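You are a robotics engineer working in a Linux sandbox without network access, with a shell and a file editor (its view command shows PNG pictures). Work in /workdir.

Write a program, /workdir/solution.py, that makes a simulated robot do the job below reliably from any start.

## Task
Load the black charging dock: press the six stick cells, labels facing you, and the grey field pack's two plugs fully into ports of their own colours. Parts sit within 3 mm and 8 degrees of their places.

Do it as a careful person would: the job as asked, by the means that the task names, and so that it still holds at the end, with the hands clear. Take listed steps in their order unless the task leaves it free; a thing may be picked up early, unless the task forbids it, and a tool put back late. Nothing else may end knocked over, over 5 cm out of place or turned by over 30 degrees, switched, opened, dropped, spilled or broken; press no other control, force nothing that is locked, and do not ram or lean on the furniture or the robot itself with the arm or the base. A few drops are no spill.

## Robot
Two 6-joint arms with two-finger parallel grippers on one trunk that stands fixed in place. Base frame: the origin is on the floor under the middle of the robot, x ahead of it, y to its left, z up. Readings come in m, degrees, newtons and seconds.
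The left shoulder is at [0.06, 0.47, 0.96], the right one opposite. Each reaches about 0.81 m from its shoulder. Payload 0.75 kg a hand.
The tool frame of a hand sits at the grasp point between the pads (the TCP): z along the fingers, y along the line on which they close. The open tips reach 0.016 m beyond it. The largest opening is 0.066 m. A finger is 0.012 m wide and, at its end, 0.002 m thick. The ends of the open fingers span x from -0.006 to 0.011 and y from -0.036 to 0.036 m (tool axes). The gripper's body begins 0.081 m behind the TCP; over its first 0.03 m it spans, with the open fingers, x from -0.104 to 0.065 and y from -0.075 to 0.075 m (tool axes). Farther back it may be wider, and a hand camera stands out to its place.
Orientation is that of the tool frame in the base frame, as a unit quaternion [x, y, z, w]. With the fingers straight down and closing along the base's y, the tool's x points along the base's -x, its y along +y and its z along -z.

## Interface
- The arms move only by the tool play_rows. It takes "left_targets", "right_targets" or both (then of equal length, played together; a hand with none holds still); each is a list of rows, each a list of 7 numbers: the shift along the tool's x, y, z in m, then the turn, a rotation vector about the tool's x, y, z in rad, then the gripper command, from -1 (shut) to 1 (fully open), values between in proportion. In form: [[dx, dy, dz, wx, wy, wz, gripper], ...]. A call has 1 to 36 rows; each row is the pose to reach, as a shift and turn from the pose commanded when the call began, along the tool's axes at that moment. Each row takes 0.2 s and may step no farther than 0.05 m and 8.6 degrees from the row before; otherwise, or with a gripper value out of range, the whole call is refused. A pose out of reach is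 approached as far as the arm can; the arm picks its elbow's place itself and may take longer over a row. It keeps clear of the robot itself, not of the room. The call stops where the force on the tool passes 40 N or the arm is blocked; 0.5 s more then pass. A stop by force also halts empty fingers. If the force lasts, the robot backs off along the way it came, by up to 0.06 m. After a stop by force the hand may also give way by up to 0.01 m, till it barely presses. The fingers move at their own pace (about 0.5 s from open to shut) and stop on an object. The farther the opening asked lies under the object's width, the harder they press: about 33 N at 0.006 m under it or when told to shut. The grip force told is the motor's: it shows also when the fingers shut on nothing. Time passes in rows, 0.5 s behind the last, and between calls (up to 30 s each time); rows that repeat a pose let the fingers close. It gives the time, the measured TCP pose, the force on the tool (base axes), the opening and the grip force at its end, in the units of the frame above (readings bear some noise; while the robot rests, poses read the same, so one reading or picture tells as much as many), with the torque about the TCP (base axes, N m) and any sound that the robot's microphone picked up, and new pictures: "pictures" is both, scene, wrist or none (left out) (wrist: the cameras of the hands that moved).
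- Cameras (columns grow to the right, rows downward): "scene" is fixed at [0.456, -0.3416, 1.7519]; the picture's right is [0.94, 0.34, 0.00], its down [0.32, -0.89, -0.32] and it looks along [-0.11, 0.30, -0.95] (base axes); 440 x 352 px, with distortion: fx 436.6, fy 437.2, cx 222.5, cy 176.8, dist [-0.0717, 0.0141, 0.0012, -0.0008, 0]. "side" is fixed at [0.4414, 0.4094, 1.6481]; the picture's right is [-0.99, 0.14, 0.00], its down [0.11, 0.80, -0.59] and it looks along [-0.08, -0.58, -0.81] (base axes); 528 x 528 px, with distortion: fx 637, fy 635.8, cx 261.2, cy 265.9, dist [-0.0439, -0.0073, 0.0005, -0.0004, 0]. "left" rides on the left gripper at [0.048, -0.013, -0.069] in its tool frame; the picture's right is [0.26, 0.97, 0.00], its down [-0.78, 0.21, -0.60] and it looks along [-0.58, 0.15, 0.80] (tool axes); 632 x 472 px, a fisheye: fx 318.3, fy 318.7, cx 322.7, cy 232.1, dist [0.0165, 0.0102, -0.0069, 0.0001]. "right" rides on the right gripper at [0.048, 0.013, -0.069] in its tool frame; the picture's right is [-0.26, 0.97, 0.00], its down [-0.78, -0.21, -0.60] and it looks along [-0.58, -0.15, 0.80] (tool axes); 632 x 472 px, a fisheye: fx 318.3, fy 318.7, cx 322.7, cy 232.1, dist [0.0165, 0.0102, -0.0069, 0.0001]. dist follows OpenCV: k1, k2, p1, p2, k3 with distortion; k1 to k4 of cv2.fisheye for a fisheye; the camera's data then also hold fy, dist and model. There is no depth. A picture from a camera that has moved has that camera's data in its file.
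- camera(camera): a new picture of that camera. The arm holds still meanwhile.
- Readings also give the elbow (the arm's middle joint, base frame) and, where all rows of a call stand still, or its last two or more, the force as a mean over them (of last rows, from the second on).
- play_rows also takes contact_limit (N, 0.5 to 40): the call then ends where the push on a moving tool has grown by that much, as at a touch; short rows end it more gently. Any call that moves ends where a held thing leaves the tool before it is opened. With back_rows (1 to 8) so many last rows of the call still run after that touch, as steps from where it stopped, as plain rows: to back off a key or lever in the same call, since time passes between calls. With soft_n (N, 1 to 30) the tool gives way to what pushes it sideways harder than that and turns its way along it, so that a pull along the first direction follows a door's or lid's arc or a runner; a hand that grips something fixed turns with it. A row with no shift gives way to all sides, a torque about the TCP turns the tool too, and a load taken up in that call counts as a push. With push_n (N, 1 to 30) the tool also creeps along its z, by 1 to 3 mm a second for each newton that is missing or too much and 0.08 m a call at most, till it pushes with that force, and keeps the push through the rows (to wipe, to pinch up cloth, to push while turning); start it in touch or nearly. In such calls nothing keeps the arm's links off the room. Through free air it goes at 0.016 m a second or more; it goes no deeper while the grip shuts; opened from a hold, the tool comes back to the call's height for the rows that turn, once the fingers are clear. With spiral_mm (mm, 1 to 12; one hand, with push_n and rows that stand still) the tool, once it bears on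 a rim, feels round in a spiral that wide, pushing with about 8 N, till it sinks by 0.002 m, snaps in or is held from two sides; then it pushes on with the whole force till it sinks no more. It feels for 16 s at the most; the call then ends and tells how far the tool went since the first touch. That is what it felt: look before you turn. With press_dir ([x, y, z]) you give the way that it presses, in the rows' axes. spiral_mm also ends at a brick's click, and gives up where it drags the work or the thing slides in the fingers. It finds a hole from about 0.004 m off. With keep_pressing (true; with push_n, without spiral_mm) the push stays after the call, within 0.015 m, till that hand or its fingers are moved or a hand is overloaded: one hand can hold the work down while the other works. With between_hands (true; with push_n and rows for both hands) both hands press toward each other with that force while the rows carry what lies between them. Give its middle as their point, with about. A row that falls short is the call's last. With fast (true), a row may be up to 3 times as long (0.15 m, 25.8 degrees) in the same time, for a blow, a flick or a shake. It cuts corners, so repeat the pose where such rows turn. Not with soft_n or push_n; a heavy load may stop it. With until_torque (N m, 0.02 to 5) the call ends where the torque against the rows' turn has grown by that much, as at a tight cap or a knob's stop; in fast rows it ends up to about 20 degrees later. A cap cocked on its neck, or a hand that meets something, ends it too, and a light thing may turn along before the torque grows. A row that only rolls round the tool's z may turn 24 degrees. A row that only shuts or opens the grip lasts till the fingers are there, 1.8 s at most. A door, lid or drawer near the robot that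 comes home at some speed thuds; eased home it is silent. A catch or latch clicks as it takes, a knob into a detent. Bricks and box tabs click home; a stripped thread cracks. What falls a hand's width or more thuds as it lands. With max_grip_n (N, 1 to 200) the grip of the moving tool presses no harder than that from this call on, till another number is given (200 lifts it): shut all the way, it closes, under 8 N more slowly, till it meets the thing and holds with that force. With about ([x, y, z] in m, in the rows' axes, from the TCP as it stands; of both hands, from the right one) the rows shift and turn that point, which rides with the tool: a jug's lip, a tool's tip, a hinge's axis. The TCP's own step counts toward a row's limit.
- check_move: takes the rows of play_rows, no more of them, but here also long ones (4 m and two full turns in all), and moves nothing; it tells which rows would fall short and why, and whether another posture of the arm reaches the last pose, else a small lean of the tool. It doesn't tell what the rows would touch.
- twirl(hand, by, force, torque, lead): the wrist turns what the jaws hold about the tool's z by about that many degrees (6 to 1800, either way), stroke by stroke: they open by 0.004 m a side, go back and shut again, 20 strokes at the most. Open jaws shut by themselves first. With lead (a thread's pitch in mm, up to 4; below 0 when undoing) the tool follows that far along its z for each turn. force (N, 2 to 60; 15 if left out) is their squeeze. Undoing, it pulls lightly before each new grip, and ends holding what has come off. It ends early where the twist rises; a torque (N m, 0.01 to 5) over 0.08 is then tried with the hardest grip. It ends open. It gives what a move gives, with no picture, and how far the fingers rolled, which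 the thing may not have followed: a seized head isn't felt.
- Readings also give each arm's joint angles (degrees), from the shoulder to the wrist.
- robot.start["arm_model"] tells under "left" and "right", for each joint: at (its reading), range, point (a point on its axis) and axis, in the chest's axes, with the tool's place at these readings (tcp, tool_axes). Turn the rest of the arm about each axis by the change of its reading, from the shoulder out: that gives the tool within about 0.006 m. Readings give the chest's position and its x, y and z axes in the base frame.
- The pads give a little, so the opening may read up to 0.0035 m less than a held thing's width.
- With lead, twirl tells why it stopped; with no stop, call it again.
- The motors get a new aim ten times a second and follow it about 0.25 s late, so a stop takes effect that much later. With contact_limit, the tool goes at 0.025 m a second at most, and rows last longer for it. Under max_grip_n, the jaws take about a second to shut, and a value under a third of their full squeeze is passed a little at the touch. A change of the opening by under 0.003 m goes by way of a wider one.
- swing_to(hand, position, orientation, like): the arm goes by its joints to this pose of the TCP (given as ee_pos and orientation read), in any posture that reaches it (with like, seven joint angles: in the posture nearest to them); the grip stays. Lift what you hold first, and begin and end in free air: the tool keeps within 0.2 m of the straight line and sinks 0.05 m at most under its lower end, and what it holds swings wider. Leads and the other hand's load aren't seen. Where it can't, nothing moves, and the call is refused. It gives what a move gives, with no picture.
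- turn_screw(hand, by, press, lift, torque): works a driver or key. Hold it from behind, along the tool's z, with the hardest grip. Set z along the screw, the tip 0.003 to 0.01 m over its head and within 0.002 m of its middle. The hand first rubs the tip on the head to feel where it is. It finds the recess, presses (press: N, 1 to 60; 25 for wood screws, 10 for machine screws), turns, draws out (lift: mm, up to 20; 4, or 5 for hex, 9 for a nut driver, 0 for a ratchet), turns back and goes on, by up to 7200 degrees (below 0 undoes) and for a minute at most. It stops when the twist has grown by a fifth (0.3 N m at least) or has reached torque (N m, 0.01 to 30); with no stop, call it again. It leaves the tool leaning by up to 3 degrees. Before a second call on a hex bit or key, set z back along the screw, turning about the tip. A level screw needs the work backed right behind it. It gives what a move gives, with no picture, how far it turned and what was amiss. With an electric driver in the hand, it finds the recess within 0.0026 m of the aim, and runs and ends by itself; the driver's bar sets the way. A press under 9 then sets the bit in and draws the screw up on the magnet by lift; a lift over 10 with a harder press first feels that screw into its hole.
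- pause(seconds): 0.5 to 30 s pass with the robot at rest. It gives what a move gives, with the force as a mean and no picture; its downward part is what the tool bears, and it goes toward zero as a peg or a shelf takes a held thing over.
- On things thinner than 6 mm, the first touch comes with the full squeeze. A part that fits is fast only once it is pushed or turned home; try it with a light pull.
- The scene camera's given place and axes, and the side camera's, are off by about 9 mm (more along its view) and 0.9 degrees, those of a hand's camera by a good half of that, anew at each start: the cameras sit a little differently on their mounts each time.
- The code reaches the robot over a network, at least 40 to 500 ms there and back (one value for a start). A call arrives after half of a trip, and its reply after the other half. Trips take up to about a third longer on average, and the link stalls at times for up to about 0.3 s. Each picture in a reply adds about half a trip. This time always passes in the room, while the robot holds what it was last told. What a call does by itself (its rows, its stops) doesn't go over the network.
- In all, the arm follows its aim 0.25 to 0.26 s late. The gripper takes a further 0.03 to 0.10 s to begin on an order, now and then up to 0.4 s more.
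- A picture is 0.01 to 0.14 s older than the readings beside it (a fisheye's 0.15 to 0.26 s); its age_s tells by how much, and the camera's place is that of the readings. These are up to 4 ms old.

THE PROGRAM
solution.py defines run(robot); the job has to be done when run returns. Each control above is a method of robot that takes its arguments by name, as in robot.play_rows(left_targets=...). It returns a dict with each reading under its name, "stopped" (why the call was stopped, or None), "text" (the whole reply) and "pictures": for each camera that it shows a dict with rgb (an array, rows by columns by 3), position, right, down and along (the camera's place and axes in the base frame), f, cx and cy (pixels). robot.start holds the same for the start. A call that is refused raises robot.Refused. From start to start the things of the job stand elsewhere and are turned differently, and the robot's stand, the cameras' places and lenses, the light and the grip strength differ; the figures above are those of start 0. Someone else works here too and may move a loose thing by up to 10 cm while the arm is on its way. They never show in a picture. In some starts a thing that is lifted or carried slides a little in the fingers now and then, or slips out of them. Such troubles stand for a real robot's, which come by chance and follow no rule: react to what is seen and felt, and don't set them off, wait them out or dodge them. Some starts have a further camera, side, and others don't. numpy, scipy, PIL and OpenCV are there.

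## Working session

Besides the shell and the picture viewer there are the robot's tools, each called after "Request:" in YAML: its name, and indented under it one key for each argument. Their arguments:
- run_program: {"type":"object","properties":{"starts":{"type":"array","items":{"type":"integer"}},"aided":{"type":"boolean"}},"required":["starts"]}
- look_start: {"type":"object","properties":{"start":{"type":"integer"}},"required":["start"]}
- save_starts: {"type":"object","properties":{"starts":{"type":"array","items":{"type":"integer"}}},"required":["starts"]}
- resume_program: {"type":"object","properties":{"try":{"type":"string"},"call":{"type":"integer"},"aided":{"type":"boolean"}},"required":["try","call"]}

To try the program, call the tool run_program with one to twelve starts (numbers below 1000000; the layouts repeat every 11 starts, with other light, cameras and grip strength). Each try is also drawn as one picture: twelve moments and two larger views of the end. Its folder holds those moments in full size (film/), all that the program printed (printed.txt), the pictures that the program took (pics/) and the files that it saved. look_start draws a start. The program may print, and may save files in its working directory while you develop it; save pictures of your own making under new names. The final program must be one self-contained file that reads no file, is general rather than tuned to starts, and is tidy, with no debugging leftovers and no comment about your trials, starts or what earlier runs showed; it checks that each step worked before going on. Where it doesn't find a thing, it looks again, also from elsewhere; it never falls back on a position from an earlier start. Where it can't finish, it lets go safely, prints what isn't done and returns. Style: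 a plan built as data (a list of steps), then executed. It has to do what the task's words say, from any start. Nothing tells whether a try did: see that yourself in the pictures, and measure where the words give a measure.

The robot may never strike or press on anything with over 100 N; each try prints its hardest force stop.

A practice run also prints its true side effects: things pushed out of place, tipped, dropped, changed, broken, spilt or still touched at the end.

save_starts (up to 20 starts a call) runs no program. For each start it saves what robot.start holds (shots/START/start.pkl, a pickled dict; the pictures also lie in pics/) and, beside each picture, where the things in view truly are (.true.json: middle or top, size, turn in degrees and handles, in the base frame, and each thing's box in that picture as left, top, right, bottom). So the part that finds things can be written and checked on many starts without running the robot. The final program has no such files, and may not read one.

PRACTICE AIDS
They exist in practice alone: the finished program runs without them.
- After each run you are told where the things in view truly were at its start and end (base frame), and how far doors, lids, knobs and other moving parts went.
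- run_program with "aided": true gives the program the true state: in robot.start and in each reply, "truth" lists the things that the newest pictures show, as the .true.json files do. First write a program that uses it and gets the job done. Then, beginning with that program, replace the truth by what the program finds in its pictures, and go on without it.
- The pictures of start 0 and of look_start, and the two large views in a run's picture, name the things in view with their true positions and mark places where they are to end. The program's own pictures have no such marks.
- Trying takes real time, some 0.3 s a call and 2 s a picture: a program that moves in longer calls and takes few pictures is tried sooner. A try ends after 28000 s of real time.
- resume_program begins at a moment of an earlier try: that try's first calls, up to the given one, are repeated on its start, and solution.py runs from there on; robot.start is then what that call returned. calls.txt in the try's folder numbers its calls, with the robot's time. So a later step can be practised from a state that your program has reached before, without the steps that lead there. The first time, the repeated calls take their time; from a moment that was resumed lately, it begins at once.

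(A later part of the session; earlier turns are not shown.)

Request:
run_program:
  starts: [23,24,25,26,28,29,31,32]
  aided: true

```text
start 23: the program ran to its end; ended at 1414 s after 477 calls; force stops 0; side effects: none; picture: runs/014_start23/film.png
truly, at the start (base frame, m): stick cell middle [0.385, 0.056, 0.906], turned 90.0 degrees; stick cell middle [0.385, 0.12, 0.906], turned -90.0 degrees; stick cell middle [0.385, 0.024, 0.906], turned -90.0 degrees; stick cell middle [0.385, -0.04, 0.906], turned -90.0 degrees; stick cell middle [0.385, 0.088, 0.906], turned 0.0 degrees; stick cell middle [0.385, -0.008, 0.906], turned 0.0 degrees; field pack plug middle [0.423, 0.214, 0.882], turned 56.0 degrees; balance plug middle [0.453, 0.204, 0.879], turned -34.0 degrees; field pack lead middle [0.411, 0.203, 0.897]; spinner middle [0.46, -0.245, 0.998], turned -90.0 degrees; balance lead middle [0.411, 0.226, 0.907]; cracked airscrew middle [0.46, -0.245, 0.971], turned -65.0 degrees; field pack middle [0.504, 0.227, 0.882], turned 167.0 degrees; new airscrew middle [0.45, -0.38, 0.89], turned 0.0 degrees; nut driver middle [0.605, 0.07, 0.877], turned 180.0 degrees; speed controller board middle [0.64, -0.06, 0.882], turned -90.0 degrees
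truly, at the end (base frame, m): stick cell middle [0.521, 0.094, 0.92], turned -89.0 degrees; stick cell middle [0.521, 0.07, 0.92], turned -89.0 degrees; stick cell middle [0.522, -0.026, 0.92], turned -90.0 degrees; stick cell middle [0.522, 0.022, 0.92], turned -91.0 degrees; stick cell middle [0.521, -0.002, 0.92], turned -89.0 degrees; stick cell middle [0.521, 0.046, 0.92], turned -89.0 degrees; field pack plug middle [0.437, 0.186, 0.88], turned 72.0 degrees; balance plug middle [0.521, 0.154, 0.897], turned 89.0 degrees; spinner middle [0.46, -0.245, 0.998], turned -90.0 degrees; cracked airscrew middle [0.46, -0.245, 0.971], turned -65.0 degrees; new airscrew middle [0.45, -0.38, 0.89], turned 0.0 degrees; scrap tray middle [0.455, -0.477, 0.88], turned -90.0 degrees; field pack lead middle [0.442, 0.176, 0.894]; balance lead middle [0.465, 0.163, 0.913]; field pack middle [0.508, 0.215, 0.882], turned 178.0 degrees; white battery minus lead middle [0.609, 0.433, 0.872]
truly, parts that move: pitch stick turns from 0 (shut) to 27 (open) degrees: -0 at the start, -0 to -0 on the way, -0 at the end
Setback: the white plug is not where it was.
Setback: the yellow plug is not where it was.
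Not docked: yellow plug.
calls 477 views 121 cpu 354

start 24: the program ran to its end; ended at 1640 s after 560 calls; force stops 0; side effects: none; picture: runs/014_start24/film.png
truly, at the start (base frame, m): stick cell middle [0.335, 0.006, 0.906], turned 90.0 degrees; stick cell middle [0.335, 0.07, 0.906], turned -90.0 degrees; stick cell middle [0.335, -0.026, 0.906], turned -90.0 degrees; stick cell middle [0.335, -0.09, 0.906], turned -90.0 degrees; stick cell middle [0.335, 0.038, 0.906], turned 0.0 degrees; stick cell middle [0.335, -0.058, 0.906], turned 0.0 degrees; field pack plug middle [0.216, 0.1, 0.862], turned 79.0 degrees; balance plug middle [0.377, 0.163, 0.879], turned -135.0 degrees; field pack lead middle [0.32, 0.135, 0.889]; balance lead middle [0.36, 0.172, 0.889]; spinner middle [0.41, -0.295, 0.998], turned -90.0 degrees; cracked airscrew middle [0.41, -0.295, 0.971], turned -65.0 degrees; field pack middle [0.467, 0.217, 0.882], turned -150.0 degrees; nut driver middle [0.555, 0.02, 0.877], turned 180.0 degrees; speed controller board middle [0.59, -0.11, 0.882], turned -90.0 degrees; new airscrew middle [0.4, -0.43, 0.89], turned 0.0 degrees
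truly, at the end (base frame, m): stick cell middle [0.471, -0.052, 0.92], turned -89.0 degrees; stick cell middle [0.471, -0.004, 0.92], turned -89.0 degrees; stick cell middle [0.471, -0.076, 0.92], turned -90.0 degrees; stick cell middle [0.472, -0.028, 0.92], turned -90.0 degrees; stick cell middle [0.471, 0.044, 0.92], turned -90.0 degrees; stick cell middle [0.471, 0.02, 0.92], turned -90.0 degrees; field pack plug middle [0.388, 0.087, 0.877], turned -15.0 degrees; balance plug middle [0.471, 0.104, 0.898], turned -91.0 degrees; spinner middle [0.41, -0.295, 0.998], turned -90.0 degrees; cracked airscrew middle [0.41, -0.295, 0.971], turned -65.0 degrees; new airscrew middle [0.4, -0.43, 0.89], turned 0.0 degrees; scrap tray middle [0.405, -0.527, 0.88], turned -90.0 degrees; flight battery middle [0.558, 0.479, 0.883], turned -91.0 degrees; white battery minus lead middle [0.559, 0.383, 0.872]; white battery plus lead middle [0.566, 0.383, 0.872]; field pack middle [0.493, 0.195, 0.885], turned -116.0 degrees
truly, parts that move: pitch stick turns from 0 (shut) to 27 (open) degrees: -0 at the start, -0 to -0 on the way, -0 at the end
Setback: the yellow plug is not where it was.
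Setback: the yellow plug is not seen in the hand.
Setback: the yellow plug is not seen in the hand.
Setback: the yellow plug is not seen in the hand.
Not docked: yellow plug.
calls 560 views 133 cpu 296

start 25: the program ran to its end; ended at 2116 s after 641 calls; force stops 0; side effects: none; picture: runs/014_start25/film.png
truly, at the start (base frame, m): stick cell middle [0.435, -0.144, 0.906], turned 90.0 degrees; stick cell middle [0.435, -0.08, 0.906], turned -90.0 degrees; stick cell middle [0.435, -0.176, 0.906], turned -90.0 degrees; stick cell middle [0.435, -0.24, 0.906], turned -90.0 degrees; stick cell middle [0.435, -0.112, 0.906], turned 0.0 degrees; stick cell middle [0.435, -0.208, 0.906], turned 0.0 degrees; field pack plug middle [0.474, 0.014, 0.882], turned -12.0 degrees; balance plug middle [0.476, 0.048, 0.879], turned -175.0 degrees; spinner middle [0.51, -0.445, 0.998], turned -90.0 degrees; cracked airscrew middle [0.51, -0.445, 0.971], turned -65.0 degrees; rear left propeller nut middle [0.399, 0.67, 0.908], turned -90.0 degrees; rear left propeller middle [0.41, 0.675, 0.901], turned -90.0 degrees; plywood strip middle [0.553, 0.566, 0.877], turned -117.0 degrees; rear left motor middle [0.399, 0.67, 0.889], turned to -0.0 degrees (shut 0.0, open 360.0); tape measure middle [0.605, 0.504, 0.881], turned -114.0 degrees; tape measure hook middle [0.617, 0.484, 0.881], slid to -0.0 (shut 0.0, open 0.05)
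truly, at the end (base frame, m): stick cell middle [0.571, -0.105, 0.92], turned -89.0 degrees; stick cell middle [0.572, -0.13, 0.92], turned -89.0 degrees; stick cell middle [0.571, -0.226, 0.92], turned -90.0 degrees; stick cell middle [0.571, -0.202, 0.92], turned -89.0 degrees; stick cell middle [0.572, -0.178, 0.92], turned -89.0 degrees; stick cell middle [0.572, -0.155, 0.92], turned -89.0 degrees; field pack plug middle [0.571, -0.076, 0.907], turned -89.0 degrees; balance plug middle [0.52, 0.002, 0.88], turned -130.0 degrees; spinner middle [0.51, -0.445, 0.998], turned -90.0 degrees; cracked airscrew middle [0.51, -0.445, 0.971], turned -65.0 degrees; new airscrew middle [0.5, -0.58, 0.89], turned 0.0 degrees; plywood strip middle [0.553, 0.566, 0.877], turned -117.0 degrees; tape measure middle [0.605, 0.504, 0.881], turned -114.0 degrees; tape measure hook middle [0.617, 0.484, 0.881], slid to -0.0 (shut 0.0, open 0.05); scrap tray middle [0.505, -0.677, 0.88], turned -90.0 degrees
truly, parts that move: rear left motor turns from 0 (shut) to 360 (open) degrees: -0 at the start, -0 to -0 on the way, -0 at the end; tape measure hook slides from 0 (shut) to 50 (open) mm: -0 at the start, -0 to -0 on the way, -0 at the end; pitch stick turns from 0 (shut) to 27 (open) degrees: -0 at the start, -0 to -0 on the way, -0 at the end
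Setback: the white plug is not where it was.
Setback: the fingers missed the white plug.
Setback: the yellow plug is not seen in the hand.
Not docked: white plug.
calls 641 views 152 cpu 414

start 26: the program ran to its end; ended at 1107 s after 428 calls; force stops 0; side effects: none; picture: runs/014_start26/film.png
truly, at the start (base frame, m): stick cell middle [0.385, -0.044, 0.906], turned 90.0 degrees; stick cell middle [0.385, 0.02, 0.906], turned -90.0 degrees; stick cell middle [0.385, -0.076, 0.906], turned -90.0 degrees; stick cell middle [0.385, -0.14, 0.906], turned -90.0 degrees; stick cell middle [0.385, -0.012, 0.906], turned 0.0 degrees; stick cell middle [0.385, -0.108, 0.906], turned 0.0 degrees; field pack plug middle [0.425, 0.114, 0.883], turned -75.0 degrees; balance plug middle [0.423, 0.147, 0.879], turned -143.0 degrees; balance lead middle [0.404, 0.169, 0.89]; field pack lead middle [0.436, 0.116, 0.893]; spinner middle [0.46, -0.345, 0.998], turned -90.0 degrees; cracked airscrew middle [0.46, -0.345, 0.971], turned -65.0 degrees; field pack middle [0.515, 0.18, 0.882], turned -164.0 degrees; nut driver middle [0.605, -0.03, 0.877], turned 180.0 degrees; new airscrew middle [0.45, -0.48, 0.89], turned 0.0 degrees; speed controller board middle [0.64, -0.16, 0.882], turned -90.0 degrees
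truly, at the end (base frame, m): stick cell middle [0.522, -0.101, 0.92], turned -90.0 degrees; stick cell middle [0.522, -0.029, 0.92], turned -89.0 degrees; stick cell middle [0.521, -0.126, 0.92], turned -91.0 degrees; stick cell middle [0.521, -0.079, 0.92], turned -89.0 degrees; stick cell middle [0.521, -0.006, 0.92], turned -89.0 degrees; stick cell middle [0.521, -0.054, 0.92], turned -88.0 degrees; field pack plug middle [0.522, 0.024, 0.908], turned -90.0 degrees; balance plug middle [0.521, 0.054, 0.897], turned -90.0 degrees; spinner middle [0.46, -0.345, 0.998], turned -90.0 degrees; knurled thumb nut middle [0.46, -0.345, 0.984], turned -90.0 degrees; cracked airscrew middle [0.46, -0.345, 0.971], turned -65.0 degrees; new airscrew middle [0.45, -0.48, 0.89], turned 0.0 degrees; scrap tray middle [0.455, -0.577, 0.88], turned -90.0 degrees; flight battery middle [0.608, 0.429, 0.883], turned -91.0 degrees; white battery minus lead middle [0.609, 0.333, 0.872]; brass wool ball middle [0.62, -0.34, 0.888], turned -90.0 degrees
truly, parts that move: pitch stick turns from 0 (shut) to 27 (open) degrees: -0 at the start, -0 to -0 on the way, -0 at the end; roll gimbal turns from 0 (shut) to 25 (open) degrees: 0 at the start, 0 to 0 on the way, 0 at the end; tape measure hook slides from 0 (shut) to 50 (open) mm: -0 at the start, -0 to -0 on the way, -0 at the end
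Setback: the white plug is not seen in the hand.
All cells and plugs are docked.
calls 428 views 89 cpu 195

start 28: the program ran to its end; ended at 1522 s after 512 calls; force stops 0; side effects: none; picture: runs/014_start28/film.png
truly, at the start (base frame, m): stick cell middle [0.335, 0.106, 0.906], turned 90.0 degrees; stick cell middle [0.335, 0.17, 0.906], turned -90.0 degrees; stick cell middle [0.335, 0.074, 0.906], turned -90.0 degrees; stick cell middle [0.335, 0.01, 0.906], turned -90.0 degrees; stick cell middle [0.335, 0.138, 0.906], turned 0.0 degrees; stick cell middle [0.335, 0.042, 0.906], turned 0.0 degrees; field pack plug middle [0.373, 0.264, 0.882], turned 130.0 degrees; balance plug middle [0.306, 0.181, 0.879], turned -31.0 degrees; spinner middle [0.41, -0.195, 0.998], turned -90.0 degrees; cracked airscrew middle [0.41, -0.195, 0.971], turned -65.0 degrees; balance lead middle [0.335, 0.259, 0.894]; field pack lead middle [0.375, 0.262, 0.894]; field pack middle [0.465, 0.308, 0.882], turned 169.0 degrees; speed controller board middle [0.59, -0.01, 0.882], turned -90.0 degrees; nut driver middle [0.555, 0.12, 0.877], turned 180.0 degrees; new airscrew middle [0.4, -0.33, 0.89], turned 0.0 degrees
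truly, at the end (base frame, m): stick cell middle [0.471, 0.048, 0.92], turned -90.0 degrees; stick cell middle [0.471, 0.12, 0.92], turned -90.0 degrees; stick cell middle [0.472, 0.024, 0.92], turned -90.0 degrees; stick cell middle [0.471, 0.144, 0.92], turned -89.0 degrees; stick cell middle [0.472, 0.072, 0.921], turned -89.0 degrees; stick cell middle [0.472, 0.096, 0.92], turned -90.0 degrees; field pack plug middle [0.471, 0.174, 0.908], turned -91.0 degrees; balance plug middle [0.471, 0.204, 0.897], turned 88.0 degrees; new airscrew middle [0.4, -0.33, 0.89], turned 0.0 degrees; spinner middle [0.41, -0.195, 0.998], turned -90.0 degrees; scrap tray middle [0.405, -0.427, 0.88], turned -90.0 degrees; cracked airscrew middle [0.41, -0.195, 0.971], turned -65.0 degrees; balance lead middle [0.44, 0.224, 0.892]; field pack middle [0.479, 0.275, 0.882], turned -159.0 degrees; field pack lead middle [0.459, 0.193, 0.903]; white battery plug middle [0.557, 0.409, 0.872], turned 179.0 degrees
truly, parts that move: pitch stick turns from 0 (shut) to 27 (open) degrees: -0 at the start, -0 to -0 on the way, -0 at the end; roll gimbal turns from 0 (shut) to 25 (open) degrees: 0 at the start, 0 to 0 on the way, 0 at the end
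Setback: the red cell does not sit in the red port 3.
Setback: the white plug lies badly in the hand.
All cells and plugs are docked.
calls 512 views 120 cpu 453

start 29: the program ran to its end; ended at 4946 s after 1399 calls; force stops 1, the hardest at 40 N; side effects: field pack tipped; test cracked was pushed out of place; field balance lead is still touched; picture: runs/014_start29/film.png
truly, at the start (base frame, m): stick cell middle [0.335, 0.006, 0.906], turned 90.0 degrees; stick cell middle [0.335, 0.07, 0.906], turned -90.0 degrees; stick cell middle [0.335, -0.026, 0.906], turned -90.0 degrees; stick cell middle [0.335, -0.09, 0.906], turned -90.0 degrees; stick cell middle [0.335, 0.038, 0.906], turned 0.0 degrees; stick cell middle [0.335, -0.058, 0.906], turned 0.0 degrees; field pack plug middle [0.374, 0.164, 0.882], turned 17.0 degrees; balance plug middle [0.293, 0.112, 0.88], turned -102.0 degrees; balance lead middle [0.324, 0.171, 0.887]; field pack lead middle [0.386, 0.179, 0.897]; spinner middle [0.41, -0.295, 0.998], turned -90.0 degrees; cracked airscrew middle [0.41, -0.295, 0.971], turned -65.0 degrees; field pack middle [0.465, 0.208, 0.882], turned 177.0 degrees; nut driver middle [0.555, 0.02, 0.877], turned 180.0 degrees; flight battery middle [0.615, 0.091, 0.883], turned 91.0 degrees; blue battery plus lead middle [0.603, 0.187, 0.872]
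truly, at the end (base frame, m): stick cell middle [0.471, -0.049, 0.92], turned -90.0 degrees; stick cell middle [0.471, -0.004, 0.92], turned -90.0 degrees; stick cell middle [0.471, -0.078, 0.92], turned -90.0 degrees; stick cell middle [0.472, -0.027, 0.92], turned -90.0 degrees; stick cell middle [0.471, 0.044, 0.92], turned -90.0 degrees; stick cell middle [0.472, 0.02, 0.92], turned -90.0 degrees; field pack plug middle [0.33, -0.505, 0.954], turned -115.0 degrees; balance plug middle [0.278, -0.442, 1.041], turned 28.0 degrees; balance lead middle [0.271, -0.457, 1.102]; field pack lead middle [0.282, -0.503, 1.005]; field pack middle [0.278, -0.468, 0.985], turned -159.0 degrees; spinner middle [0.41, -0.295, 0.998], turned -90.0 degrees; cracked airscrew middle [0.41, -0.295, 0.971], turned 166.0 degrees; new airscrew middle [0.4, -0.43, 0.89], turned 0.0 degrees; scrap tray middle [0.405, -0.527, 0.88], turned -90.0 degrees; flight battery middle [0.558, 0.479, 0.883], turned -91.0 degrees
truly, parts that move: pitch stick turns from 0 (shut) to 27 (open) degrees: -0 at the start, -0 to -0 on the way, -0 at the end
Setback: the yellow plug is not seen in the hand.
Setback: the yellow plug is not seen in the hand.
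Setback: the yellow plug is not seen in the hand.
Setback: the yellow plug is not where it was.
Setback: the yellow plug is not where it was.
Setback: the yellow plug is not where it was.
Setback: the yellow plug is not where it was.
Setback: the yellow plug is not where it was.
Setback: the yellow plug is not where it was.
Setback: the yellow plug is not where it was.
Setback: the yellow plug is not seen in the hand.
Setback: the yellow plug is not seen in the hand.
Setback: the yellow plug is not where it was.
Setback: the yellow plug is not where it was.
Setback: the yellow plug is not where it was.
Setback: the yellow plug is not seen in the hand.
Setback: the right arm was stopped: stopped in row 19 (right hand): the force on the tool passed its limit at 40 N (the readings are from after the stop); the commanded pose is now the measured one.
The yellow plug was not found.
Setback: the white plug does not sit in the white port.
The yellow plug was not found.
The white plug was not found.
The yellow plug was not found.
The white plug was not found.
Setback: the blue cell does not sit in the blue port 1.
Not docked: yellow plug, white plug.
calls 1399 views 374 cpu 1288

start 31: the program ran to its end; ended at 1362 s after 529 calls; force stops 0; side effects: none; picture: runs/014_start31/film.png
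truly, at the start (base frame, m): stick cell middle [0.385, -0.094, 0.906], turned 90.0 degrees; stick cell middle [0.385, -0.03, 0.906], turned -90.0 degrees; stick cell middle [0.385, -0.126, 0.906], turned -90.0 degrees; stick cell middle [0.385, -0.19, 0.906], turned -90.0 degrees; stick cell middle [0.385, -0.062, 0.906], turned 0.0 degrees; stick cell middle [0.385, -0.158, 0.906], turned 0.0 degrees; field pack plug middle [0.425, 0.064, 0.882], turned -150.0 degrees; balance plug middle [0.474, 0.004, 0.879], turned 71.0 degrees; field pack lead middle [0.437, 0.066, 0.896]; balance lead middle [0.435, 0.057, 0.885]; spinner middle [0.46, -0.395, 0.998], turned -90.0 degrees; cracked airscrew middle [0.46, -0.395, 0.971], turned -65.0 degrees; field pack middle [0.515, 0.108, 0.882], turned 169.0 degrees; nut driver middle [0.605, -0.08, 0.877], turned 180.0 degrees; white battery plug middle [0.607, 0.21, 0.872], turned 179.0 degrees; blue battery plus lead middle [0.653, 0.087, 0.872]
truly, at the end (base frame, m): stick cell middle [0.521, -0.056, 0.92], turned -89.0 degrees; stick cell middle [0.521, -0.08, 0.92], turned -89.0 degrees; stick cell middle [0.521, -0.176, 0.92], turned -90.0 degrees; stick cell middle [0.521, -0.153, 0.92], turned -89.0 degrees; stick cell middle [0.522, -0.128, 0.92], turned -89.0 degrees; stick cell middle [0.521, -0.105, 0.92], turned -89.0 degrees; field pack plug middle [0.521, -0.026, 0.908], turned -91.0 degrees; balance plug middle [0.521, 0.004, 0.898], turned 90.0 degrees; spinner middle [0.46, -0.395, 0.998], turned -90.0 degrees; cracked airscrew middle [0.46, -0.395, 0.971], turned -65.0 degrees; new airscrew middle [0.45, -0.53, 0.89], turned 0.0 degrees; scrap tray middle [0.455, -0.627, 0.88], turned -90.0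 degrees; rear left propeller middle [0.36, 0.725, 0.901], turned -90.0 degrees; rear left motor middle [0.348, 0.72, 0.889], turned to -0.0 degrees (shut 0.0, open 360.0); plywood strip middle [0.502, 0.617, 0.877], turned -117.0 degrees; tape measure middle [0.554, 0.554, 0.881], turned -114.0 degrees
truly, parts that move: rear left motor turns from 0 (shut) to 360 (open) degrees: -0 at the start, -0 to -0 on the way, -0 at the end; tape measure hook slides from 0 (shut) to 50 (open) mm: -0 at the start, -0 to -0 on the way, -0 at the end; pitch stick turns from 0 (shut) to 27 (open) degrees: -0 at the start, -0 to -0 on the way, -0 at the end
Setback: the white plug does not sit in the narrow spare slot.
All cells and plugs are docked.
calls 529 views 114 cpu 245

start 32: the program ran to its end; ended at 2818 s after 749 calls; force stops 0; side effects: none; picture: runs/014_start32/film.png
truly, at the start (base frame, m): stick cell middle [0.435, -0.094, 0.906], turned 90.0 degrees; stick cell middle [0.435, -0.03, 0.906], turned -90.0 degrees; stick cell middle [0.435, -0.126, 0.906], turned -90.0 degrees; stick cell middle [0.435, -0.19, 0.906], turned -90.0 degrees; stick cell middle [0.435, -0.062, 0.906], turned 0.0 degrees; stick cell middle [0.435, -0.158, 0.906], turned 0.0 degrees; field pack plug middle [0.474, 0.064, 0.883], turned 26.0 degrees; balance plug middle [0.474, 0.098, 0.879], turned -1.0 degrees; balance lead middle [0.448, 0.104, 0.888]; field pack lead middle [0.467, 0.064, 0.896]; spinner middle [0.51, -0.395, 0.998], turned -90.0 degrees; cracked airscrew middle [0.51, -0.395, 0.971], turned -65.0 degrees; field pack middle [0.564, 0.13, 0.882], turned -160.0 degrees; nut driver middle [0.655, -0.08, 0.877], turned 180.0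 degrees
truly, at the end (base frame, m): stick cell middle [0.572, -0.055, 0.92], turned -89.0 degrees; stick cell middle [0.571, -0.08, 0.92], turned -89.0 degrees; stick cell middle [0.571, -0.176, 0.92], turned -90.0 degrees; stick cell middle [0.571, -0.152, 0.92], turned -90.0 degrees; stick cell middle [0.572, -0.128, 0.92], turned -89.0 degrees; stick cell middle [0.572, -0.104, 0.92], turned -89.0 degrees; field pack plug middle [0.484, 0.053, 0.881], turned 47.0 degrees; balance plug middle [0.428, 0.041, 0.902], turned 113.0 degrees; spinner middle [0.51, -0.395, 0.998], turned -90.0 degrees; cracked airscrew middle [0.51, -0.395, 0.971], turned -65.0 degrees; new airscrew middle [0.5, -0.53, 0.89], turned 0.0 degrees; scrap tray middle [0.505, -0.627, 0.88], turned -90.0 degrees; plywood strip middle [0.553, 0.616, 0.877], turned -117.0 degrees; tape measure middle [0.605, 0.554, 0.881], turned -114.0 degrees
truly, parts that move: rear left motor turns from 0 (shut) to 360 (open) degrees: -0 at the start, -0 to -0 on the way, -0 at the end; pitch stick turns from 0 (shut) to 27 (open) degrees: -0 at the start, -0 to -0 on the way, -0 at the end; roll gimbal turns from 0 (shut) to 25 (open) degrees: 0 at the start, 0 to 0 on the way, 0 at the end; tape measure hook slides from 0 (shut) to 50 (open) mm: -0 at the start, -0 to -0 on the way, -0 at the end
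Setback: the white plug does not sit in the narrow spare slot.
Setback: the yellow plug is not where it was.
Setback: the yellow plug has moved out of reach.
Setback: the yellow plug has moved out of reach.
Setback: the yellow plug has moved out of reach.
Setback: the yellow plug has moved out of reach.
Setback: the yellow plug has moved out of reach.
Setback: the yellow plug is not where it was.
Setback: the yellow plug has moved out of reach.
Not docked: yellow plug, white plug.
calls 749 views 177 cpu 584
```

```bash
cd /workdir; awk 'NR%6==1' mon.txt | head -50
```

```text
awk: fatal: cannot open file `mon.txt' for reading: No such file or directory
```

```bash
cd /workdir; cat > dev/pl.sh <<'EOF'
#!/bin/sh
# plug part of the log
awk '/pack/{f=1} f' runs/$1/dev.txt | grep -v "feel\|press\|axes\|  pack\| fit \[" | sed -E 's/ +/ /g; s/\[ /[/g' | grep -v "lock True [0-9/]* \[[^]]*\]\[[^]]*\]$" | sed -E 's/lock (True|False) ([0-9/]*) \[[^]]*\]\[[^]]*\]/\1/' | grep -v "seated .* cell" | cut -c1-170
EOF
chmod +x dev/pl.sh; dev/pl.sh 014_start23; cat dev/tr.py
```

```text
 seek yellow plug 0.68 [-96.04 239.92 -0.95]
 study yellow plug 0.61 0.08 (array([-97.54, 239.75, -0.06]), 1, 146)
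 study yellow plug 0.64 0.07 (array([-97.5 , 239.65, -0.21]), 2, 146)
 seek white plug 0.54 [-70.13 226.31 2.77]
 study white plug 0.58 0.0 (array([-67.22, 229.72, -0.38]), 2, 56)
 study white plug 0.61 0.01 (array([-67.24, 229.93, -0.31]), 2, 55)
 study white plug 0.6 0.0 (array([-67.31, 229.83, -0.3 ]), 1, 55)
plan 4 26.11
MOVE white plug left side 0 tilt 35 15.0 the white port 0
MOVE yellow plug left side 90 tilt 15 10.0 the wide spare slot 0
MOVE yellow plug left side 270 tilt 30 10.0 the yellow port 0
== white plug the white port call 334
 confirm 0.19 [0.08 0.02 -0.02 0.86 5.48 0.75]
 confirm 0.18 [0.06 0.08 -0.06 -5.46 0.69 -0.76]
Setback: the white plug is not where it was.
 study yellow plug 0.85 0.09 (array([-102.36, 242.61, 3.5 ]), 38, 123)
 study white plug 0.65 0.0 (array([-67.58, 229.8 , 0.91]), 56, 48)
plan 3 23.19
MOVE yellow plug left side 270 tilt 50 10.0 the yellow port 0
MOVE white plug left side 180 tilt 45 10.0 the white port 180
== yellow plug the yellow port call 360
 confirm 0.41 [0.01 -0.07 -0.02 -2.24 -0. -0.21]
 confirm 0.51 [0.12 -0.06 -0.04 -1.98 -2.42 -2.06]
Setback: the yellow plug is not where it was.
 study yellow plug 0.68 0.08 (array([-100.42, 241.36, -0.02]), 2, 142)
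 study white plug 0.67 0.0 (array([-68.15, 228.73, 1.7 ]), 63, 46)
plan 4 6.91
MOVE white plug left side 180 tilt 50 10.0 the white port 180
MOVE yellow plug left side 90 tilt 15 10.0 the wide spare slot 0
MOVE yellow plug left side 270 tilt 30 10.0 the yellow port 0
== white plug the white port call 386
 confirm 0.71 [-0.01 0.01 -0.02 0.29 -0.23 -0.27]
 confirm 0.75 [-0.01 -0. 0.03 0.37 -0.33 0.09]
 grasp error [-0.92 0.07 -1.38]
 width 13.700000000000001
 [v93 c397] left True load [32]/[57] [-0.16 0.39 -0.14][-0.51 0.03 -0.12] at [-68.03 227.51 30.62]
 [v94 c400] left True load [35]/[56] [-0.58 -0.12 0.37][0.19 0.14 -0.23] at [-1.49 177.55 40.19]
 [v95 c402] left True load [30]/[56] [-0.2 -0.16 -0.04][0.26 0.09 0.19] at [0.36 179.04 26.54]
 !! c414 play_rows None ['heard: snap']
 seated white plug the white port 0.59 [-0.09 0.55 0.32] 3.3
 study yellow plug 0.79 0.05 (array([-95.58, 211.77, 4.58]), 56, 148)
 study yellow plug 0.75 0.08 (array([-95.68, 211.74, 4.3 ]), 56, 149)
plan 1 0
 seated white plug the white port 0.72 [0.24 0.02 0.68] 0.7
 study yellow plug 0.81 0.11 (array([-95.62, 211.6 , 4.57]), 57, 148)
plan 1 0
 seated white plug the white port 0.77 [0.21 0.05 0.19] 1.0
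 study yellow plug 0.8 0.07 (array([-95.66, 211.58, 4.22]), 57, 149)
plan 1 0
 seated white plug the white port 0.68 [0.23 0.08 0.13] 0.9
Not docked: yellow plug.
calls 477 views 121 cpu 354
"""tr.py RUN name... : truth changes over time"""
import pickle,sys,glob,numpy as np
D=pickle.load(open(glob.glob(f'/workdir/runs/{sys.argv[1]}*/log.pkl')[0],'rb')); last={}
for n,t in D['truths']:
    for o in t:
        if o['name'] in sys.argv[2:]:
            v=np.r_[np.array(o['centre'])*1000,o.get('yaw',0),o.get('tilt',0)]
            if o['name'] not in last or np.abs(v-last[o['name']]).max()>2.5: print(n,o['name'],v.round()); last[o['name']]=v
```

```bash
cd /workdir; ps aux | grep -c mon.sh; dev/pl.sh 014_start24; python3 dev/tr.py 014_start24 "field pack" "field pack plug" "balance plug"
```

```text
1
 seek yellow plug 0.81 [-265.57 170.91 -13.59]
 study yellow plug 0.8 0.07 (array([-265.4 , 171.56, -14.4 ]), 55, 154)
 seek white plug 0.74 [-94.36 244.77 1.74]
 study white plug 0.69 0.01 (array([-95.03, 244.74, 1.87]), 35, 139)
plan 4 18.66
MOVE white plug left side 90 tilt 45 10.0 the white port 180
MOVE yellow plug left side 180 tilt 45 10.0 the wide spare slot 180
MOVE yellow plug left side 270 tilt 20 10.0 the yellow port 0
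== white plug the white port call 319
 confirm 0.63 [0.03 0.05 -0. -0.96 0.28 -0.1 ]
 confirm 0.67 [-0.04 0. 0.05 0.31 -0.56 0.22]
 grasp error [-1.34 -0.65 -0.89]
 width 6.8
 [v69 c330] left True load [29]/[52] [0.22 2.57 0.44][0.82 -0.22 0.08] at [-94.14 246.57 24.89]
 [v70 c332] left False load [28]/[49] [0.01 0.33 -0.15][-1.29 -0.39 -0.87] at [-1.17 180.75 41.99]
 [v71 c334] left False load [26]/[50] [-0.27 -0.47 0.15][-0.77 0.19 0.01] at [1.9 178.26 26.7 ]
 !! c353 play_rows None ['heard: snap']
 seated white plug the white port 0.7 [-0.07 -0.09 0.95] 3.4
 study yellow plug 0.05 0.0 (array([-260.78, 172.62, -20.31]), 29, 161)
 study yellow plug 0.05 0.0 (array([-260.04, 170.41, -18.56]), 31, -21)
 seek yellow plug 0.74 [-176.97 141.56 7.5 ]
 study yellow plug 0.89 0.1 (array([-177.27, 142.06, 7.12]), 54, 176)
plan 3 4.3
MOVE yellow plug left side 180 tilt 45 10.0 the wide spare slot 180
MOVE yellow plug left side 270 tilt 20 10.0 the yellow port 0
== yellow plug the wide spare slot call 416
 confirm 0.84 [0. -0. 0.01 0.48 0.23 0.28]
 confirm 0.75 [-0. -0. 0.01 0.06 -0.08 -0.03]
 grasp error [0.74 0.23 2.3 ]
 width 14.5
 [v91 c427] left True load [38]/[49] [0.34 0.43 -0.34][-0.03 -0.07 0.19] at [-178.13 140.64 35.72]
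 [v92 c430] left True load [42]/[50] [0.24 0.04 -0.08][-0.26 -0.08 0.76] at [-135.5 180.57 43.96]
 [v93 c432] left True load [29]/[50] [0.34 1.65 -0.32][0.08 -0.06 0.16] at [-137.31 180.36 24.33]
 seated yellow plug the wide spare slot 0.52 [-0. -0.21 -0.27] 2.7
 study yellow plug 0.79 0.12 (array([-136.21, 182.28, 17.12]), 1, 174)
plan 2 12.79
MOVE yellow plug left side 270 tilt 30 10.0 the yellow port 0
== yellow plug the yellow port call 459
 confirm 0.6 [-0.01 -0.02 0.02 0.59 0.22 -0.01]
 confirm 0.42 [-0.02 -0.02 -0.01 0.48 -0.25 0.14]
 confirm 0.42 [-0.03 -0.02 -0.01 0.5 -0.24 0.41]
Setback: the yellow plug is not where it was.
 study yellow plug 0.81 0.16 (array([-136.15, 182.21, 17.09]), 1, 175)
plan 2 15.35
MOVE yellow plug left side 270 tilt 30 10.0 the yellow port 0
== yellow plug the yellow port call 477
 confirm 0.6 [-0. -0. 0. 0.17 0.21 -0.01]
 confirm 0.43 [-0.01 -0.03 -0.01 0.87 0.31 0.11]
 grasp error [-1.24 0.12 -2.71]
 width 6.8999999999999995
 [v107 c488] left True load [18]/[42] [0.13 -0.88 0.46][-0.8 -0.1 -0.05] at [-136.19 181.75 34.05]
Setback: the yellow plug is not seen in the hand.
 [v108 c492] left True load [26]/[42] [0.38 0.12 0.57][-0.7 -0.07 -0.6 ] at [-1.78 147.63 51.03]
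 [v109 c494] left True load [13]/[40] [0.96 0.69 -0.03][-0.69 -0.27 -0.79] at [-0.19 149.97 37.83]
Setback: the yellow plug is not seen in the hand.
 [v110 c498] left True load [19]/[42] [-0.4 1.63 0.3 ][-0.59 -0.16 -0.42] at [-135.85 180.76 43.49]
Setback: the yellow plug is not seen in the hand.
 study yellow plug 0.86 0.1 (array([-78.99, 176.34, 7.82]), 88, 140)
plan 1 0
 seated white plug the white port 0.76 [0.01 -0.4 0.84] 3.8
 study yellow plug 0.85 0.09 (array([-79.12, 176.35, 7.55]), 88, 141)
plan 1 0
 seated white plug the white port 0.73 [-0.05 -0.18 0.29] 3.3
 study yellow plug 0.84 0.08 (array([-79.09, 176.32, 7.66]), 88, 141)
plan 1 0
 seated white plug the white port 0.71 [0.08 -0.43 0.72] 3.5
Not docked: yellow plug.
calls 560 views 133 cpu 296
1 field pack plug [216. 100. 862.  79.  54.]
1 balance plug [ 377.  163.  879. -135.   35.]
1 field pack [ 467.  217.  882. -150.    0.]
324 balance plug [ 378.  163.  879. -123.   40.]
328 balance plug [ 378.  164.  879. -139.   40.]
328 field pack [ 460.  218.  882. -155.    0.]
329 field pack plug [225.  95. 861.  81.  55.]
329 balance plug [ 377.  164.  902. -139.   40.]
329 field pack [ 457.  215.  889. -155.    6.]
331 field pack plug [305.  65. 886.  90.  60.]
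331 balance plug [470. 103. 919. -90.   7.]
331 field pack [ 493.  188.  894. -115.   11.]
333 field pack plug [305.  66. 885.  90.  56.]
333 balance plug [472. 102. 903. -90.   6.]
333 field pack [ 493.  192.  888. -114.    5.]
335 field pack plug [305.  66. 884.  89.  53.]
344 balance plug [471. 104. 900. -91.   7.]
426 field pack plug [304.  65. 912.  89.  53.]
428 field pack plug [328.  95. 927.  93.   9.]
429 field pack plug [335. 105. 927.  90.   1.]
431 field pack plug [334. 105. 907.  90.   1.]
439 field pack plug [334. 107. 904.  90.   1.]
441 field pack plug [334. 106. 900.  90.   2.]
445 field pack plug [335. 106. 900.  85.   2.]
484 field pack plug [335. 107. 900.  84.   5.]
487 field pack plug [335. 106. 917.  84.   5.]
489 field pack plug [393.  88. 931.  -2.  40.]
489 field pack [ 492.  195.  885. -116.    3.]
490 field pack plug [465.  72. 944. -86.   7.]
491 field pack plug [469.  71. 934. -90.   5.]
493 field pack plug [471.  73. 920. -89.   5.]
495 field pack plug [407.  86. 954. -24.  36.]
496 field pack plug [348. 101. 924.  71.  19.]
497 field pack plug [335. 106. 925.  90.   6.]
497 balance plug [471. 104. 898. -91.   3.]
499 field pack plug [381. 100. 948.   2.  23.]
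500 field pack plug [381. 101. 916.   0.  25.]
501 field pack plug [381. 101. 888.   0.  25.]
502 field pack plug [404.  88. 884.  -8.  17.]
503 field pack plug [389.  88. 878.  -3.  81.]
504 field pack plug [388.  87. 877. -15.  89.]
```

```bash
cd /workdir; dev/pl.sh 014_start25; python3 dev/tr.py 014_start25 "field pack" "field pack plug" "balance plug"
```

```text
 seek yellow plug 0.84 [-96.38 240.91 -0.32]
 study yellow plug 0.76 0.09 (array([-96.56, 240.17, -0.52]), 0, 76)
 seek white plug 0.75 [-93.98 273.93 -0.64]
 study white plug 0.74 0.0 (array([-94.92, 273.97, -0.96]), 1, 94)
plan 4 11.83
MOVE white plug right side 0 tilt 50 10.0 the white port 0
MOVE yellow plug left side 270 tilt 40 10.0 the wide spare slot 0
MOVE yellow plug right side 0 tilt 55 10.0 the yellow port 0
== white plug the white port call 322
 confirm 0.21 [-0.03 0.01 -0. 0.09 -0.12 0.23]
 confirm 0.38 [0.02 0.01 -0.05 -1.19 0.49 -1.55]
Setback: the white plug is not where it was.
 study yellow plug 0.77 0.1 (array([-95.78, 239.99, -0.36]), 0, 77)
 study white plug 0.74 0.0 (array([-93.99, 275.42, -0.42]), 7, -86)
plan 5 13.78
MOVE white plug left side 90 tilt 45 15.0 the narrow spare slot 180
MOVE white plug right side 180 tilt 55 10.0 the white port 180
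MOVE yellow plug left side 270 tilt 40 10.0 the wide spare slot 0
MOVE yellow plug right side 0 tilt 55 10.0 the yellow port 0
== white plug the narrow spare slot call 351
 confirm 0.72 [-0.01 -0.01 -0. 0.43 -0.53 0.41]
 confirm 0.64 [-0.01 0.03 0.01 -0.34 -0.27 0.22]
 grasp error [1.45 -0.22 1.23]
 width 0.0
Setback: the fingers missed the white plug.
 study yellow plug 0.81 0.1 (array([-96.13, 239.91, -0.6 ]), 0, 74)
 study white plug 0.56 0.01 (array([-46.75, 268.11, -0.25]), 36, 151)
 study white plug 0.6 0.0 (array([-46.8 , 268.16, -0.52]), 35, -28)
 study white plug 0.62 0.01 (array([-47.4 , 268.19, -0.12]), 35, -29)
plan 3 4.15
MOVE yellow plug right side 0 tilt 35 10.0 the wide spare slot 0
MOVE yellow plug right side 0 tilt 55 10.0 the yellow port 0
== yellow plug the wide spare slot call 395
 confirm 0.82 [0.01 -0. 0.02 -0.11 0.1 0.48]
 confirm 0.66 [0. -0. 0.01 -0.62 0.06 0.21]
 grasp error [-1.46 0.62 0.59]
 width 14.4
 [v92 c406] right True load [34]/[46] [-0.41 0. 0.3 ][0.21 0.21 -0.37] at [-98.63 238.66 20.98]
 [v93 c409] right True load [30]/[46] [-0.23 -1.07 -0.13][0.15 0.09 0.02] at [-135.25 182.37 41.26]
 [v94 c411] right True load [43]/[46] [-0.36 0.39 -0.01][0.08 0.16 -0.22] at [-135.46 183.33 28.12]
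 seated yellow plug the wide spare slot 0.52 [-0.04 -0.13 1.81] 4.8
 study yellow plug 0.88 0.1 (array([-136.49, 182.03, 18.21]), 12, 1)
 study white plug 0.71 0.0 (array([-46.7 , 268.55, -1.04]), 35, -30)
plan 2 1.74
MOVE yellow plug right side 0 tilt 55 10.0 the yellow port 0
== yellow plug the yellow port call 455
 confirm 0.71 [0. 0.03 -0.04 0.33 -0.22 -0.32]
 confirm 0.56 [-0.01 -0.05 -0.03 0.74 -0.26 0.1 ]
 grasp error [-0.06 0.83 0.27]
 width 15.100000000000001
 [v106 c469] right True load [19]/[44] [0.02 -0.03 -0.25][0.34 -0.24 0.07] at [-136.01 181.15 32.87]
Setback: the yellow plug is not seen in the hand.
 [v107 c471] right True load [35]/[46] [-0.22 -0.1 0.12][0.12 -0.16 0.03] at [-1.13 150.99 45.54]
 [v108 c473] right True load [36]/[44] [-0.32 0.46 -0.13][0.28 -0.09 -0.61] at [-0.71 150.3 35.61]
 !! c496 play_rows None ['heard: snap']
 seated yellow plug the yellow port 0.75 [0.03 0.38 -0.38] 0.1
 study white plug 0.39 0.0 (array([-63.07, 218.09, 9.05]), 42, 20)
 study white plug 0.36 0.01 (array([-63.32, 220.33, 6.95]), 30, 17)
 study white plug 0.35 0.0 (array([-55.1 , 237.92, 25.78]), 32, 12)
 study white plug 0.41 0.02 (array([-59.5 , 213.94, 12.76]), 107, -137)
 study white plug 0.35 0.03 (array([-58.67, 241.44, 20.28]), 35, -143)
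 study white plug 0.35 0.01 (array([-50.08, 256.27, 22.99]), 111, -137)
 seek white plug 0.52 [-48.37 218.77 3.09]
 study white plug 0.71 0.0 (array([-46.06, 230.11, 1.26]), 27, 138)
plan 1 0
 seated yellow plug the yellow port 0.81 [0.09 0.33 -0.41] 0.4
 study white plug 0.69 0.0 (array([-45.91, 230.21, 1.42]), 28, -41)
plan 1 0
 seated yellow plug the yellow port 0.8 [0.09 0.35 -0.41] 0.3
 study white plug 0.71 0.0 (array([-46.09, 230.21, 1.38]), 28, -42)
plan 1 0
 seated yellow plug the yellow port 0.81 [0.08 0.33 -0.39] 0.4
Not docked: white plug.
calls 641 views 152 cpu 414
1 field pack plug [474.  14. 882. -12.   0.]
1 balance plug [ 476.   48.  879. -175.    1.]
10 field pack [ 565.   80.  882. -177.    0.]
329 balance plug [475.  48. 881. 179.  12.]
330 balance plug [ 477.   48.  880. -175.    9.]
356 field pack plug [475.  14. 882. -16.   0.]
356 balance plug [ 522.   46.  878. -100.   36.]
357 balance plug [ 518.   45.  878. -117.   35.]
405 field pack plug [473.  14. 903. -15.   1.]
407 field pack plug [441. -36. 921. -81.   5.]
408 field pack plug [436. -44. 924. -90.   1.]
410 field pack plug [437. -43. 910. -90.   2.]
412 field pack plug [436. -45. 906. -90.   2.]
417 field pack plug [436. -44. 900. -90.   3.]
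421 field pack plug [436. -44. 900. -86.   5.]
422 field pack plug [437. -44. 901. -90.  13.]
468 field pack plug [437. -44. 916. -89.  12.]
470 field pack plug [570. -75. 929. -87.   1.]
470 balance plug [ 520.    2.  880. -130.   28.]
470 field pack [ 577.   58.  882. -156.    0.]
472 field pack plug [571. -76. 918. -87.   1.]
478 field pack plug [571. -77. 915. -87.   1.]
489 field pack plug [571. -76. 912. -89.   1.]
496 field pack plug [571. -76. 907. -89.   1.]
```

```bash
cd /workdir; dev/pl.sh 014_start29 | head -90; python3 dev/tr.py 014_start29 "field pack" "field pack plug" "balance plug" | head -60
```

```text
 seek yellow plug 0.78 [-95.82 240.02 -0.94]
 study yellow plug 0.68 0.14 (array([-96.25, 240.14, -0.64]), 1, 108)
 seek white plug 0.72 [-176.39 190.45 0.55]
 study white plug 0.74 0.0 (array([-177.05, 190.59, 0.33]), 12, 168)
plan 4 3.96
MOVE white plug left side 90 tilt 20 10.0 the white port 180
MOVE yellow plug left side 270 tilt 40 10.0 the yellow port 0
== white plug the white port call 399
 confirm 0.6 [0.01 -0.01 -0.01 -0.04 -0.3 0.12]
 confirm 0.59 [-0.01 -0.01 0.02 0.16 0.06 -0.29]
 grasp error [-0.47 0.36 -1.1 ]
 width 7.1000000000000005
 [v78 c410] left True load [22]/[38] [-0.33 0.08 -0.08][0.13 -0.08 0.15] at [-177.9 191.72 29.45]
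 [v79 c412] left True load [29]/[41] [0.47 -1.56 0.09][0.41 -0.08 -0.11] at [-1.02 180.96 40.64]
 [v80 c414] left True load [24]/[41] [0.43 0.52 0.24][0.14 -0.07 -0.22] at [-0.84 179.47 27.99]
 !! c424 play_rows None ['heard: snap']
 seated white plug the white port 0.62 [-0.09 -0.37 1.09] 0.8
 study yellow plug 0.54 0.1 (array([-91.28, 239.33, 0.15]), 7, 119)
 study yellow plug 0.55 0.07 (array([-91.31, 239.18, 0.19]), 7, 119)
 study yellow plug 0.6 0.08 (array([-91.34, 239.24, 0.41]), 7, 119)
plan 2 6.32
MOVE yellow plug left side 270 tilt 40 10.0 the yellow port 0
== yellow plug the yellow port call 453
 confirm 0.71 [0.01 0. -0.01 -0.02 -0.25 -0.29]
 confirm 0.7 [-0. -0. 0.01 0.13 0.09 0.03]
 grasp error [2.75 1.24 1.22]
 grasp error [2.05 0.97 0.54]
 width 7.3
 [v92 c471] left True load [20]/[28] [-0.06 -0.79 0.11][-1.88 0.08 -0.37] at [-91.29 240.8 29.72]
 [v93 c474] left True load [29]/[29] [0.42 7.8 -0.46][0.31 -0.42 -1.1 ] at [-2.39 153.02 50.11]
 [v94 c476] left True load [26]/[29] [0.02 0.09 -0.5 ][-0.05 -0.4 -0.02] at [0.76 150.24 49.85]
 [v95 c478] left True load [17]/[29] [0.31 0.07 -0.47][0.05 -0.46 -0.11] at [1.37 149.43 36.83]
 [v96 c486] left True load [16]/[29] [0.34 0.21 -0.23][0.15 -0.37 -0.1 ] at [1.42 150.48 36.08]
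 [v97 c494] left True load [17]/[29] [0.28 -0.01 -0.31][-0.22 -0.43 0.16] at [1.15 149.41 37.02]
 [v98 c503] left True load [10]/[24] [0.41 -0.45 -0.16][-0.09 -0.39 0.14] at [1.49 150.52 35.95]
Setback: the yellow plug is not seen in the hand.
 [v99 c505] left True load [15]/[29] [0.32 0.15 -0.1 ][0.13 -0.34 -0.1 ] at [1.52 150.53 36.68]
 [v100 c513] left True load [20]/[29] [0.29 -0.14 -0.45][0.07 -0.45 -0.19] at [-0.17 148.97 36.32]
 [v101 c541] left True load [18]/[29] [0.26 -0.15 -0.27][0.03 -0.41 -0.04] at [1.27 148.33 38.68]
 [v102 c569] left True load [13]/[28] [0.32 -0.15 -0.3 ][-0.67 -0.52 0.4 ] at [1.55 148.84 36.36]
Setback: the yellow plug is not seen in the hand.
 !! c570 play_rows None ['heard: pop']
 [v103 c571] left False load [14]/[29] [0.1 -0.44 -0.67][-0.67 -0.66 0.44] at [-132.68 182.19 43.5 ]
Setback: the yellow plug is not seen in the hand.
 study yellow plug 0.69 0.05 (array([-89.29, 190.03, 14.45]), 49, 97)
 study yellow plug 0.72 0.09 (array([-89.22, 189.98, 14.55]), 49, 96)
plan 3 15.53
MOVE yellow plug left side 180 tilt 45 15.0 the wide spare slot 180
MOVE yellow plug left side 270 tilt 20 10.0 the yellow port 0
== yellow plug the wide spare slot call 594
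 confirm 0.6 [-0.01 0. 0.05 0.53 -0.05 0.09]
 confirm 0.6 [0. 0.01 0.01 -0.96 0.03 -0.6 ]
 grasp error [0.47 -0.21 -0.07]
 width 14.6
 [v112 c605] left True load [52]/[60] [-0.66 0.11 0.23][1.19 0.26 7.16] at [-89.14 190.84 31.75]
 [v113 c608] left True load [44]/[59] [-1.01 0.11 1.26][-0.1 -0.03 0.05] at [-138.98 180.72 44.51]
 [v114 c610] left True load [34]/[59] [-1.18 0.31 0.7 ][-0.13 0.09 0.3 ] at [-138.01 182.31 24.22]
 seated yellow plug the wide spare slot 0.73 [0.03 -0.52 0.03] 7.8
 study yellow plug 0.59 0.16 (array([-135.67, 182.62, 18.18]), 9, 175)
 study yellow plug 0.59 0.12 (array([-135.73, 182.59, 18.2 ]), 8, 175)
 study yellow plug 0.61 0.12 (array([-135.69, 182.58, 18.29]), 8, 175)
plan 2 10.9
MOVE yellow plug left side 270 tilt 25 10.0 the yellow port 0
== yellow plug the yellow port call 644
 confirm 0.4 [0. -0.01 0.04 0.36 0.51 -0.23]
 confirm 0.47 [0.06 -0.01 0.04 0.49 0.9 -1.34]
Setback: the yellow plug is not where it was.
 study yellow plug 0.55 0.12 (array([-135.92, 182.68, 18.18]), 9, 176)
 study yellow plug 0.54 0.1 (array([-135.83, 182.74, 18.14]), 9, 175)
 study yellow plug 0.58 0.12 (array([-135.69, 182.65, 18.18]), 9, 176)
plan 2 12.74
MOVE yellow plug left side 270 tilt 25 10.0 the yellow port 0
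== yellow plug the yellow port call 669
 confirm 0.42 [0. -0.03 -0.02 0.54 0.44 -0.13]
 confirm 0.42 [-0. -0.03 -0.02 0.63 0.21 -0.22]
Setback: the yellow plug is not where it was.
 study yellow plug 0.54 0.12 (array([-135.84, 182.73, 18.05]), 8, 175)
 study yellow plug 0.56 0.1 (array([-135.8 , 182.86, 18.07]), 9, 174)
 study yellow plug 0.57 0.09 (array([-135.66, 182.68, 18.12]), 8, 174)
plan 2 15.65
MOVE yellow plug left side 270 tilt 25 10.0 the yellow port 0
== yellow plug the yellow port call 694
 confirm 0.36 [-0.01 -0.02 0.03 0.5 0.09 0.06]
 confirm 0.38 [-0.01 -0.02 0.03 0.41 0.73 0.42]
Setback: the yellow plug is not where it was.
 study yellow plug 0.57 0.11 (array([-136.19, 182.9 , 18.09]), 9, 175)
 study yellow plug 0.54 0.11 (array([-135.94, 182.85, 18.01]), 9, 174)
 study yellow plug 0.56 0.09 (array([-135.84, 182.81, 18.1 ]), 9, 174)
plan 2 17.23
MOVE yellow plug left side 90 tilt 0 10.0 the yellow port 0
1 field pack plug [374. 164. 882.  17.   0.]
1 balance plug [ 293.  112.  880. -102.   13.]
1 field pack [465. 208. 882. 177.   0.]
409 balance plug [ 293.  113.  909. -102.   12.]
411 field pack plug [385. 165. 884.  37.  23.]
411 balance plug [471. 104. 919. -90.   1.]
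413 field pack plug [383. 165. 884.  34.  18.]
413 balance plug [470. 102. 907. -90.   2.]
416 balance plug [471. 104. 904. -90.   3.]
422 balance plug [471. 103. 900. -90.   3.]
424 balance plug [471. 103. 897. -89.   2.]
427 field pack plug [382. 165. 884.  34.  15.]
428 field pack plug [382. 165. 883.  30.  12.]
431 field pack plug [381. 165. 883.  29.   7.]
461 field pack plug [383. 165. 883.  30.  13.]
464 field pack plug [382. 164. 883.  31.  10.]
465 field pack plug [382. 165. 883.  28.  11.]
469 field pack plug [382. 167. 884.  30.  14.]
470 field pack plug [382. 167. 912.  31.  15.]
472 field pack plug [423. 121. 926. -30.  35.]
472 field pack [ 473.  184.  882. -162.    0.]
473 field pack plug [470.  73. 932. -89.   8.]
473 field pack [ 511.  159.  894. -158.   90.]
475 field pack plug [472.  72. 932. -89.   0.]
477 field pack plug [473.  71. 919. -90.   1.]
523 field pack plug [472.  74. 917. -90.   0.]
536 field pack plug [472.  71. 916. -91.   1.]
540 field pack plug [473.  70. 921. -90.   1.]
542 field pack plug [472.  72. 916. -91.   1.]
567 field pack plug [473.  72. 920. -90.   1.]
570 field pack plug [338. 104. 926. -89.   2.]
570 balance plug [448. 103. 900. -80.  55.]
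570 field pack [ 479.  159.  892. -163.   81.]
572 field pack plug [364. 102. 939. -51.  37.]
572 balance plug [465. 102. 900. -78.  40.]
573 field pack plug [381. 102. 915.  -1.  37.]
573 balance plug [471. 101. 900. -85.  27.]
574 field pack plug [380. 101. 886.  -1.  37.]
575 field pack plug [387. 104. 884.   6.  18.]
576 field pack plug [385. 102. 893.   5.  25.]
577 field pack plug [384. 104. 892.   9.  49.]
599 field pack plug [385. 105. 885.  11.  47.]
601 field pack plug [385. 106. 884.  10.  43.]
603 field pack plug [383. 105. 885.  11.  47.]
604 field pack plug [384. 104. 911.  11.  48.]
606 field pack plug [346. 107. 929.  78.  19.]
606 balance plug [454. 102. 900. -77.  52.]
607 field pack plug [331. 104. 927.  91.   1.]
607 balance plug [434. 101. 901. -77.  39.]
607 field pack [ 465.  156.  892. -166.   82.]
609 field pack plug [332. 106. 907.  92.   1.]
609 balance plug [438.  99. 900. -70.  50.]
612 balance plug [439.  99. 900. -70.  53.]
616 field pack plug [334. 106. 904.  91.   1.]
616 balance plug [441. 100. 899. -70.  56.]
617 field pack plug [334. 106. 901.  91.   1.]
621 field pack plug [335. 106. 900.  85.   0.]
621 balance plug [439.  99. 898. -71.  64.]
622 field pack plug [335. 105. 901.  86.   8.]
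721 field pack plug [336. 106. 900.  90.   3.]
```

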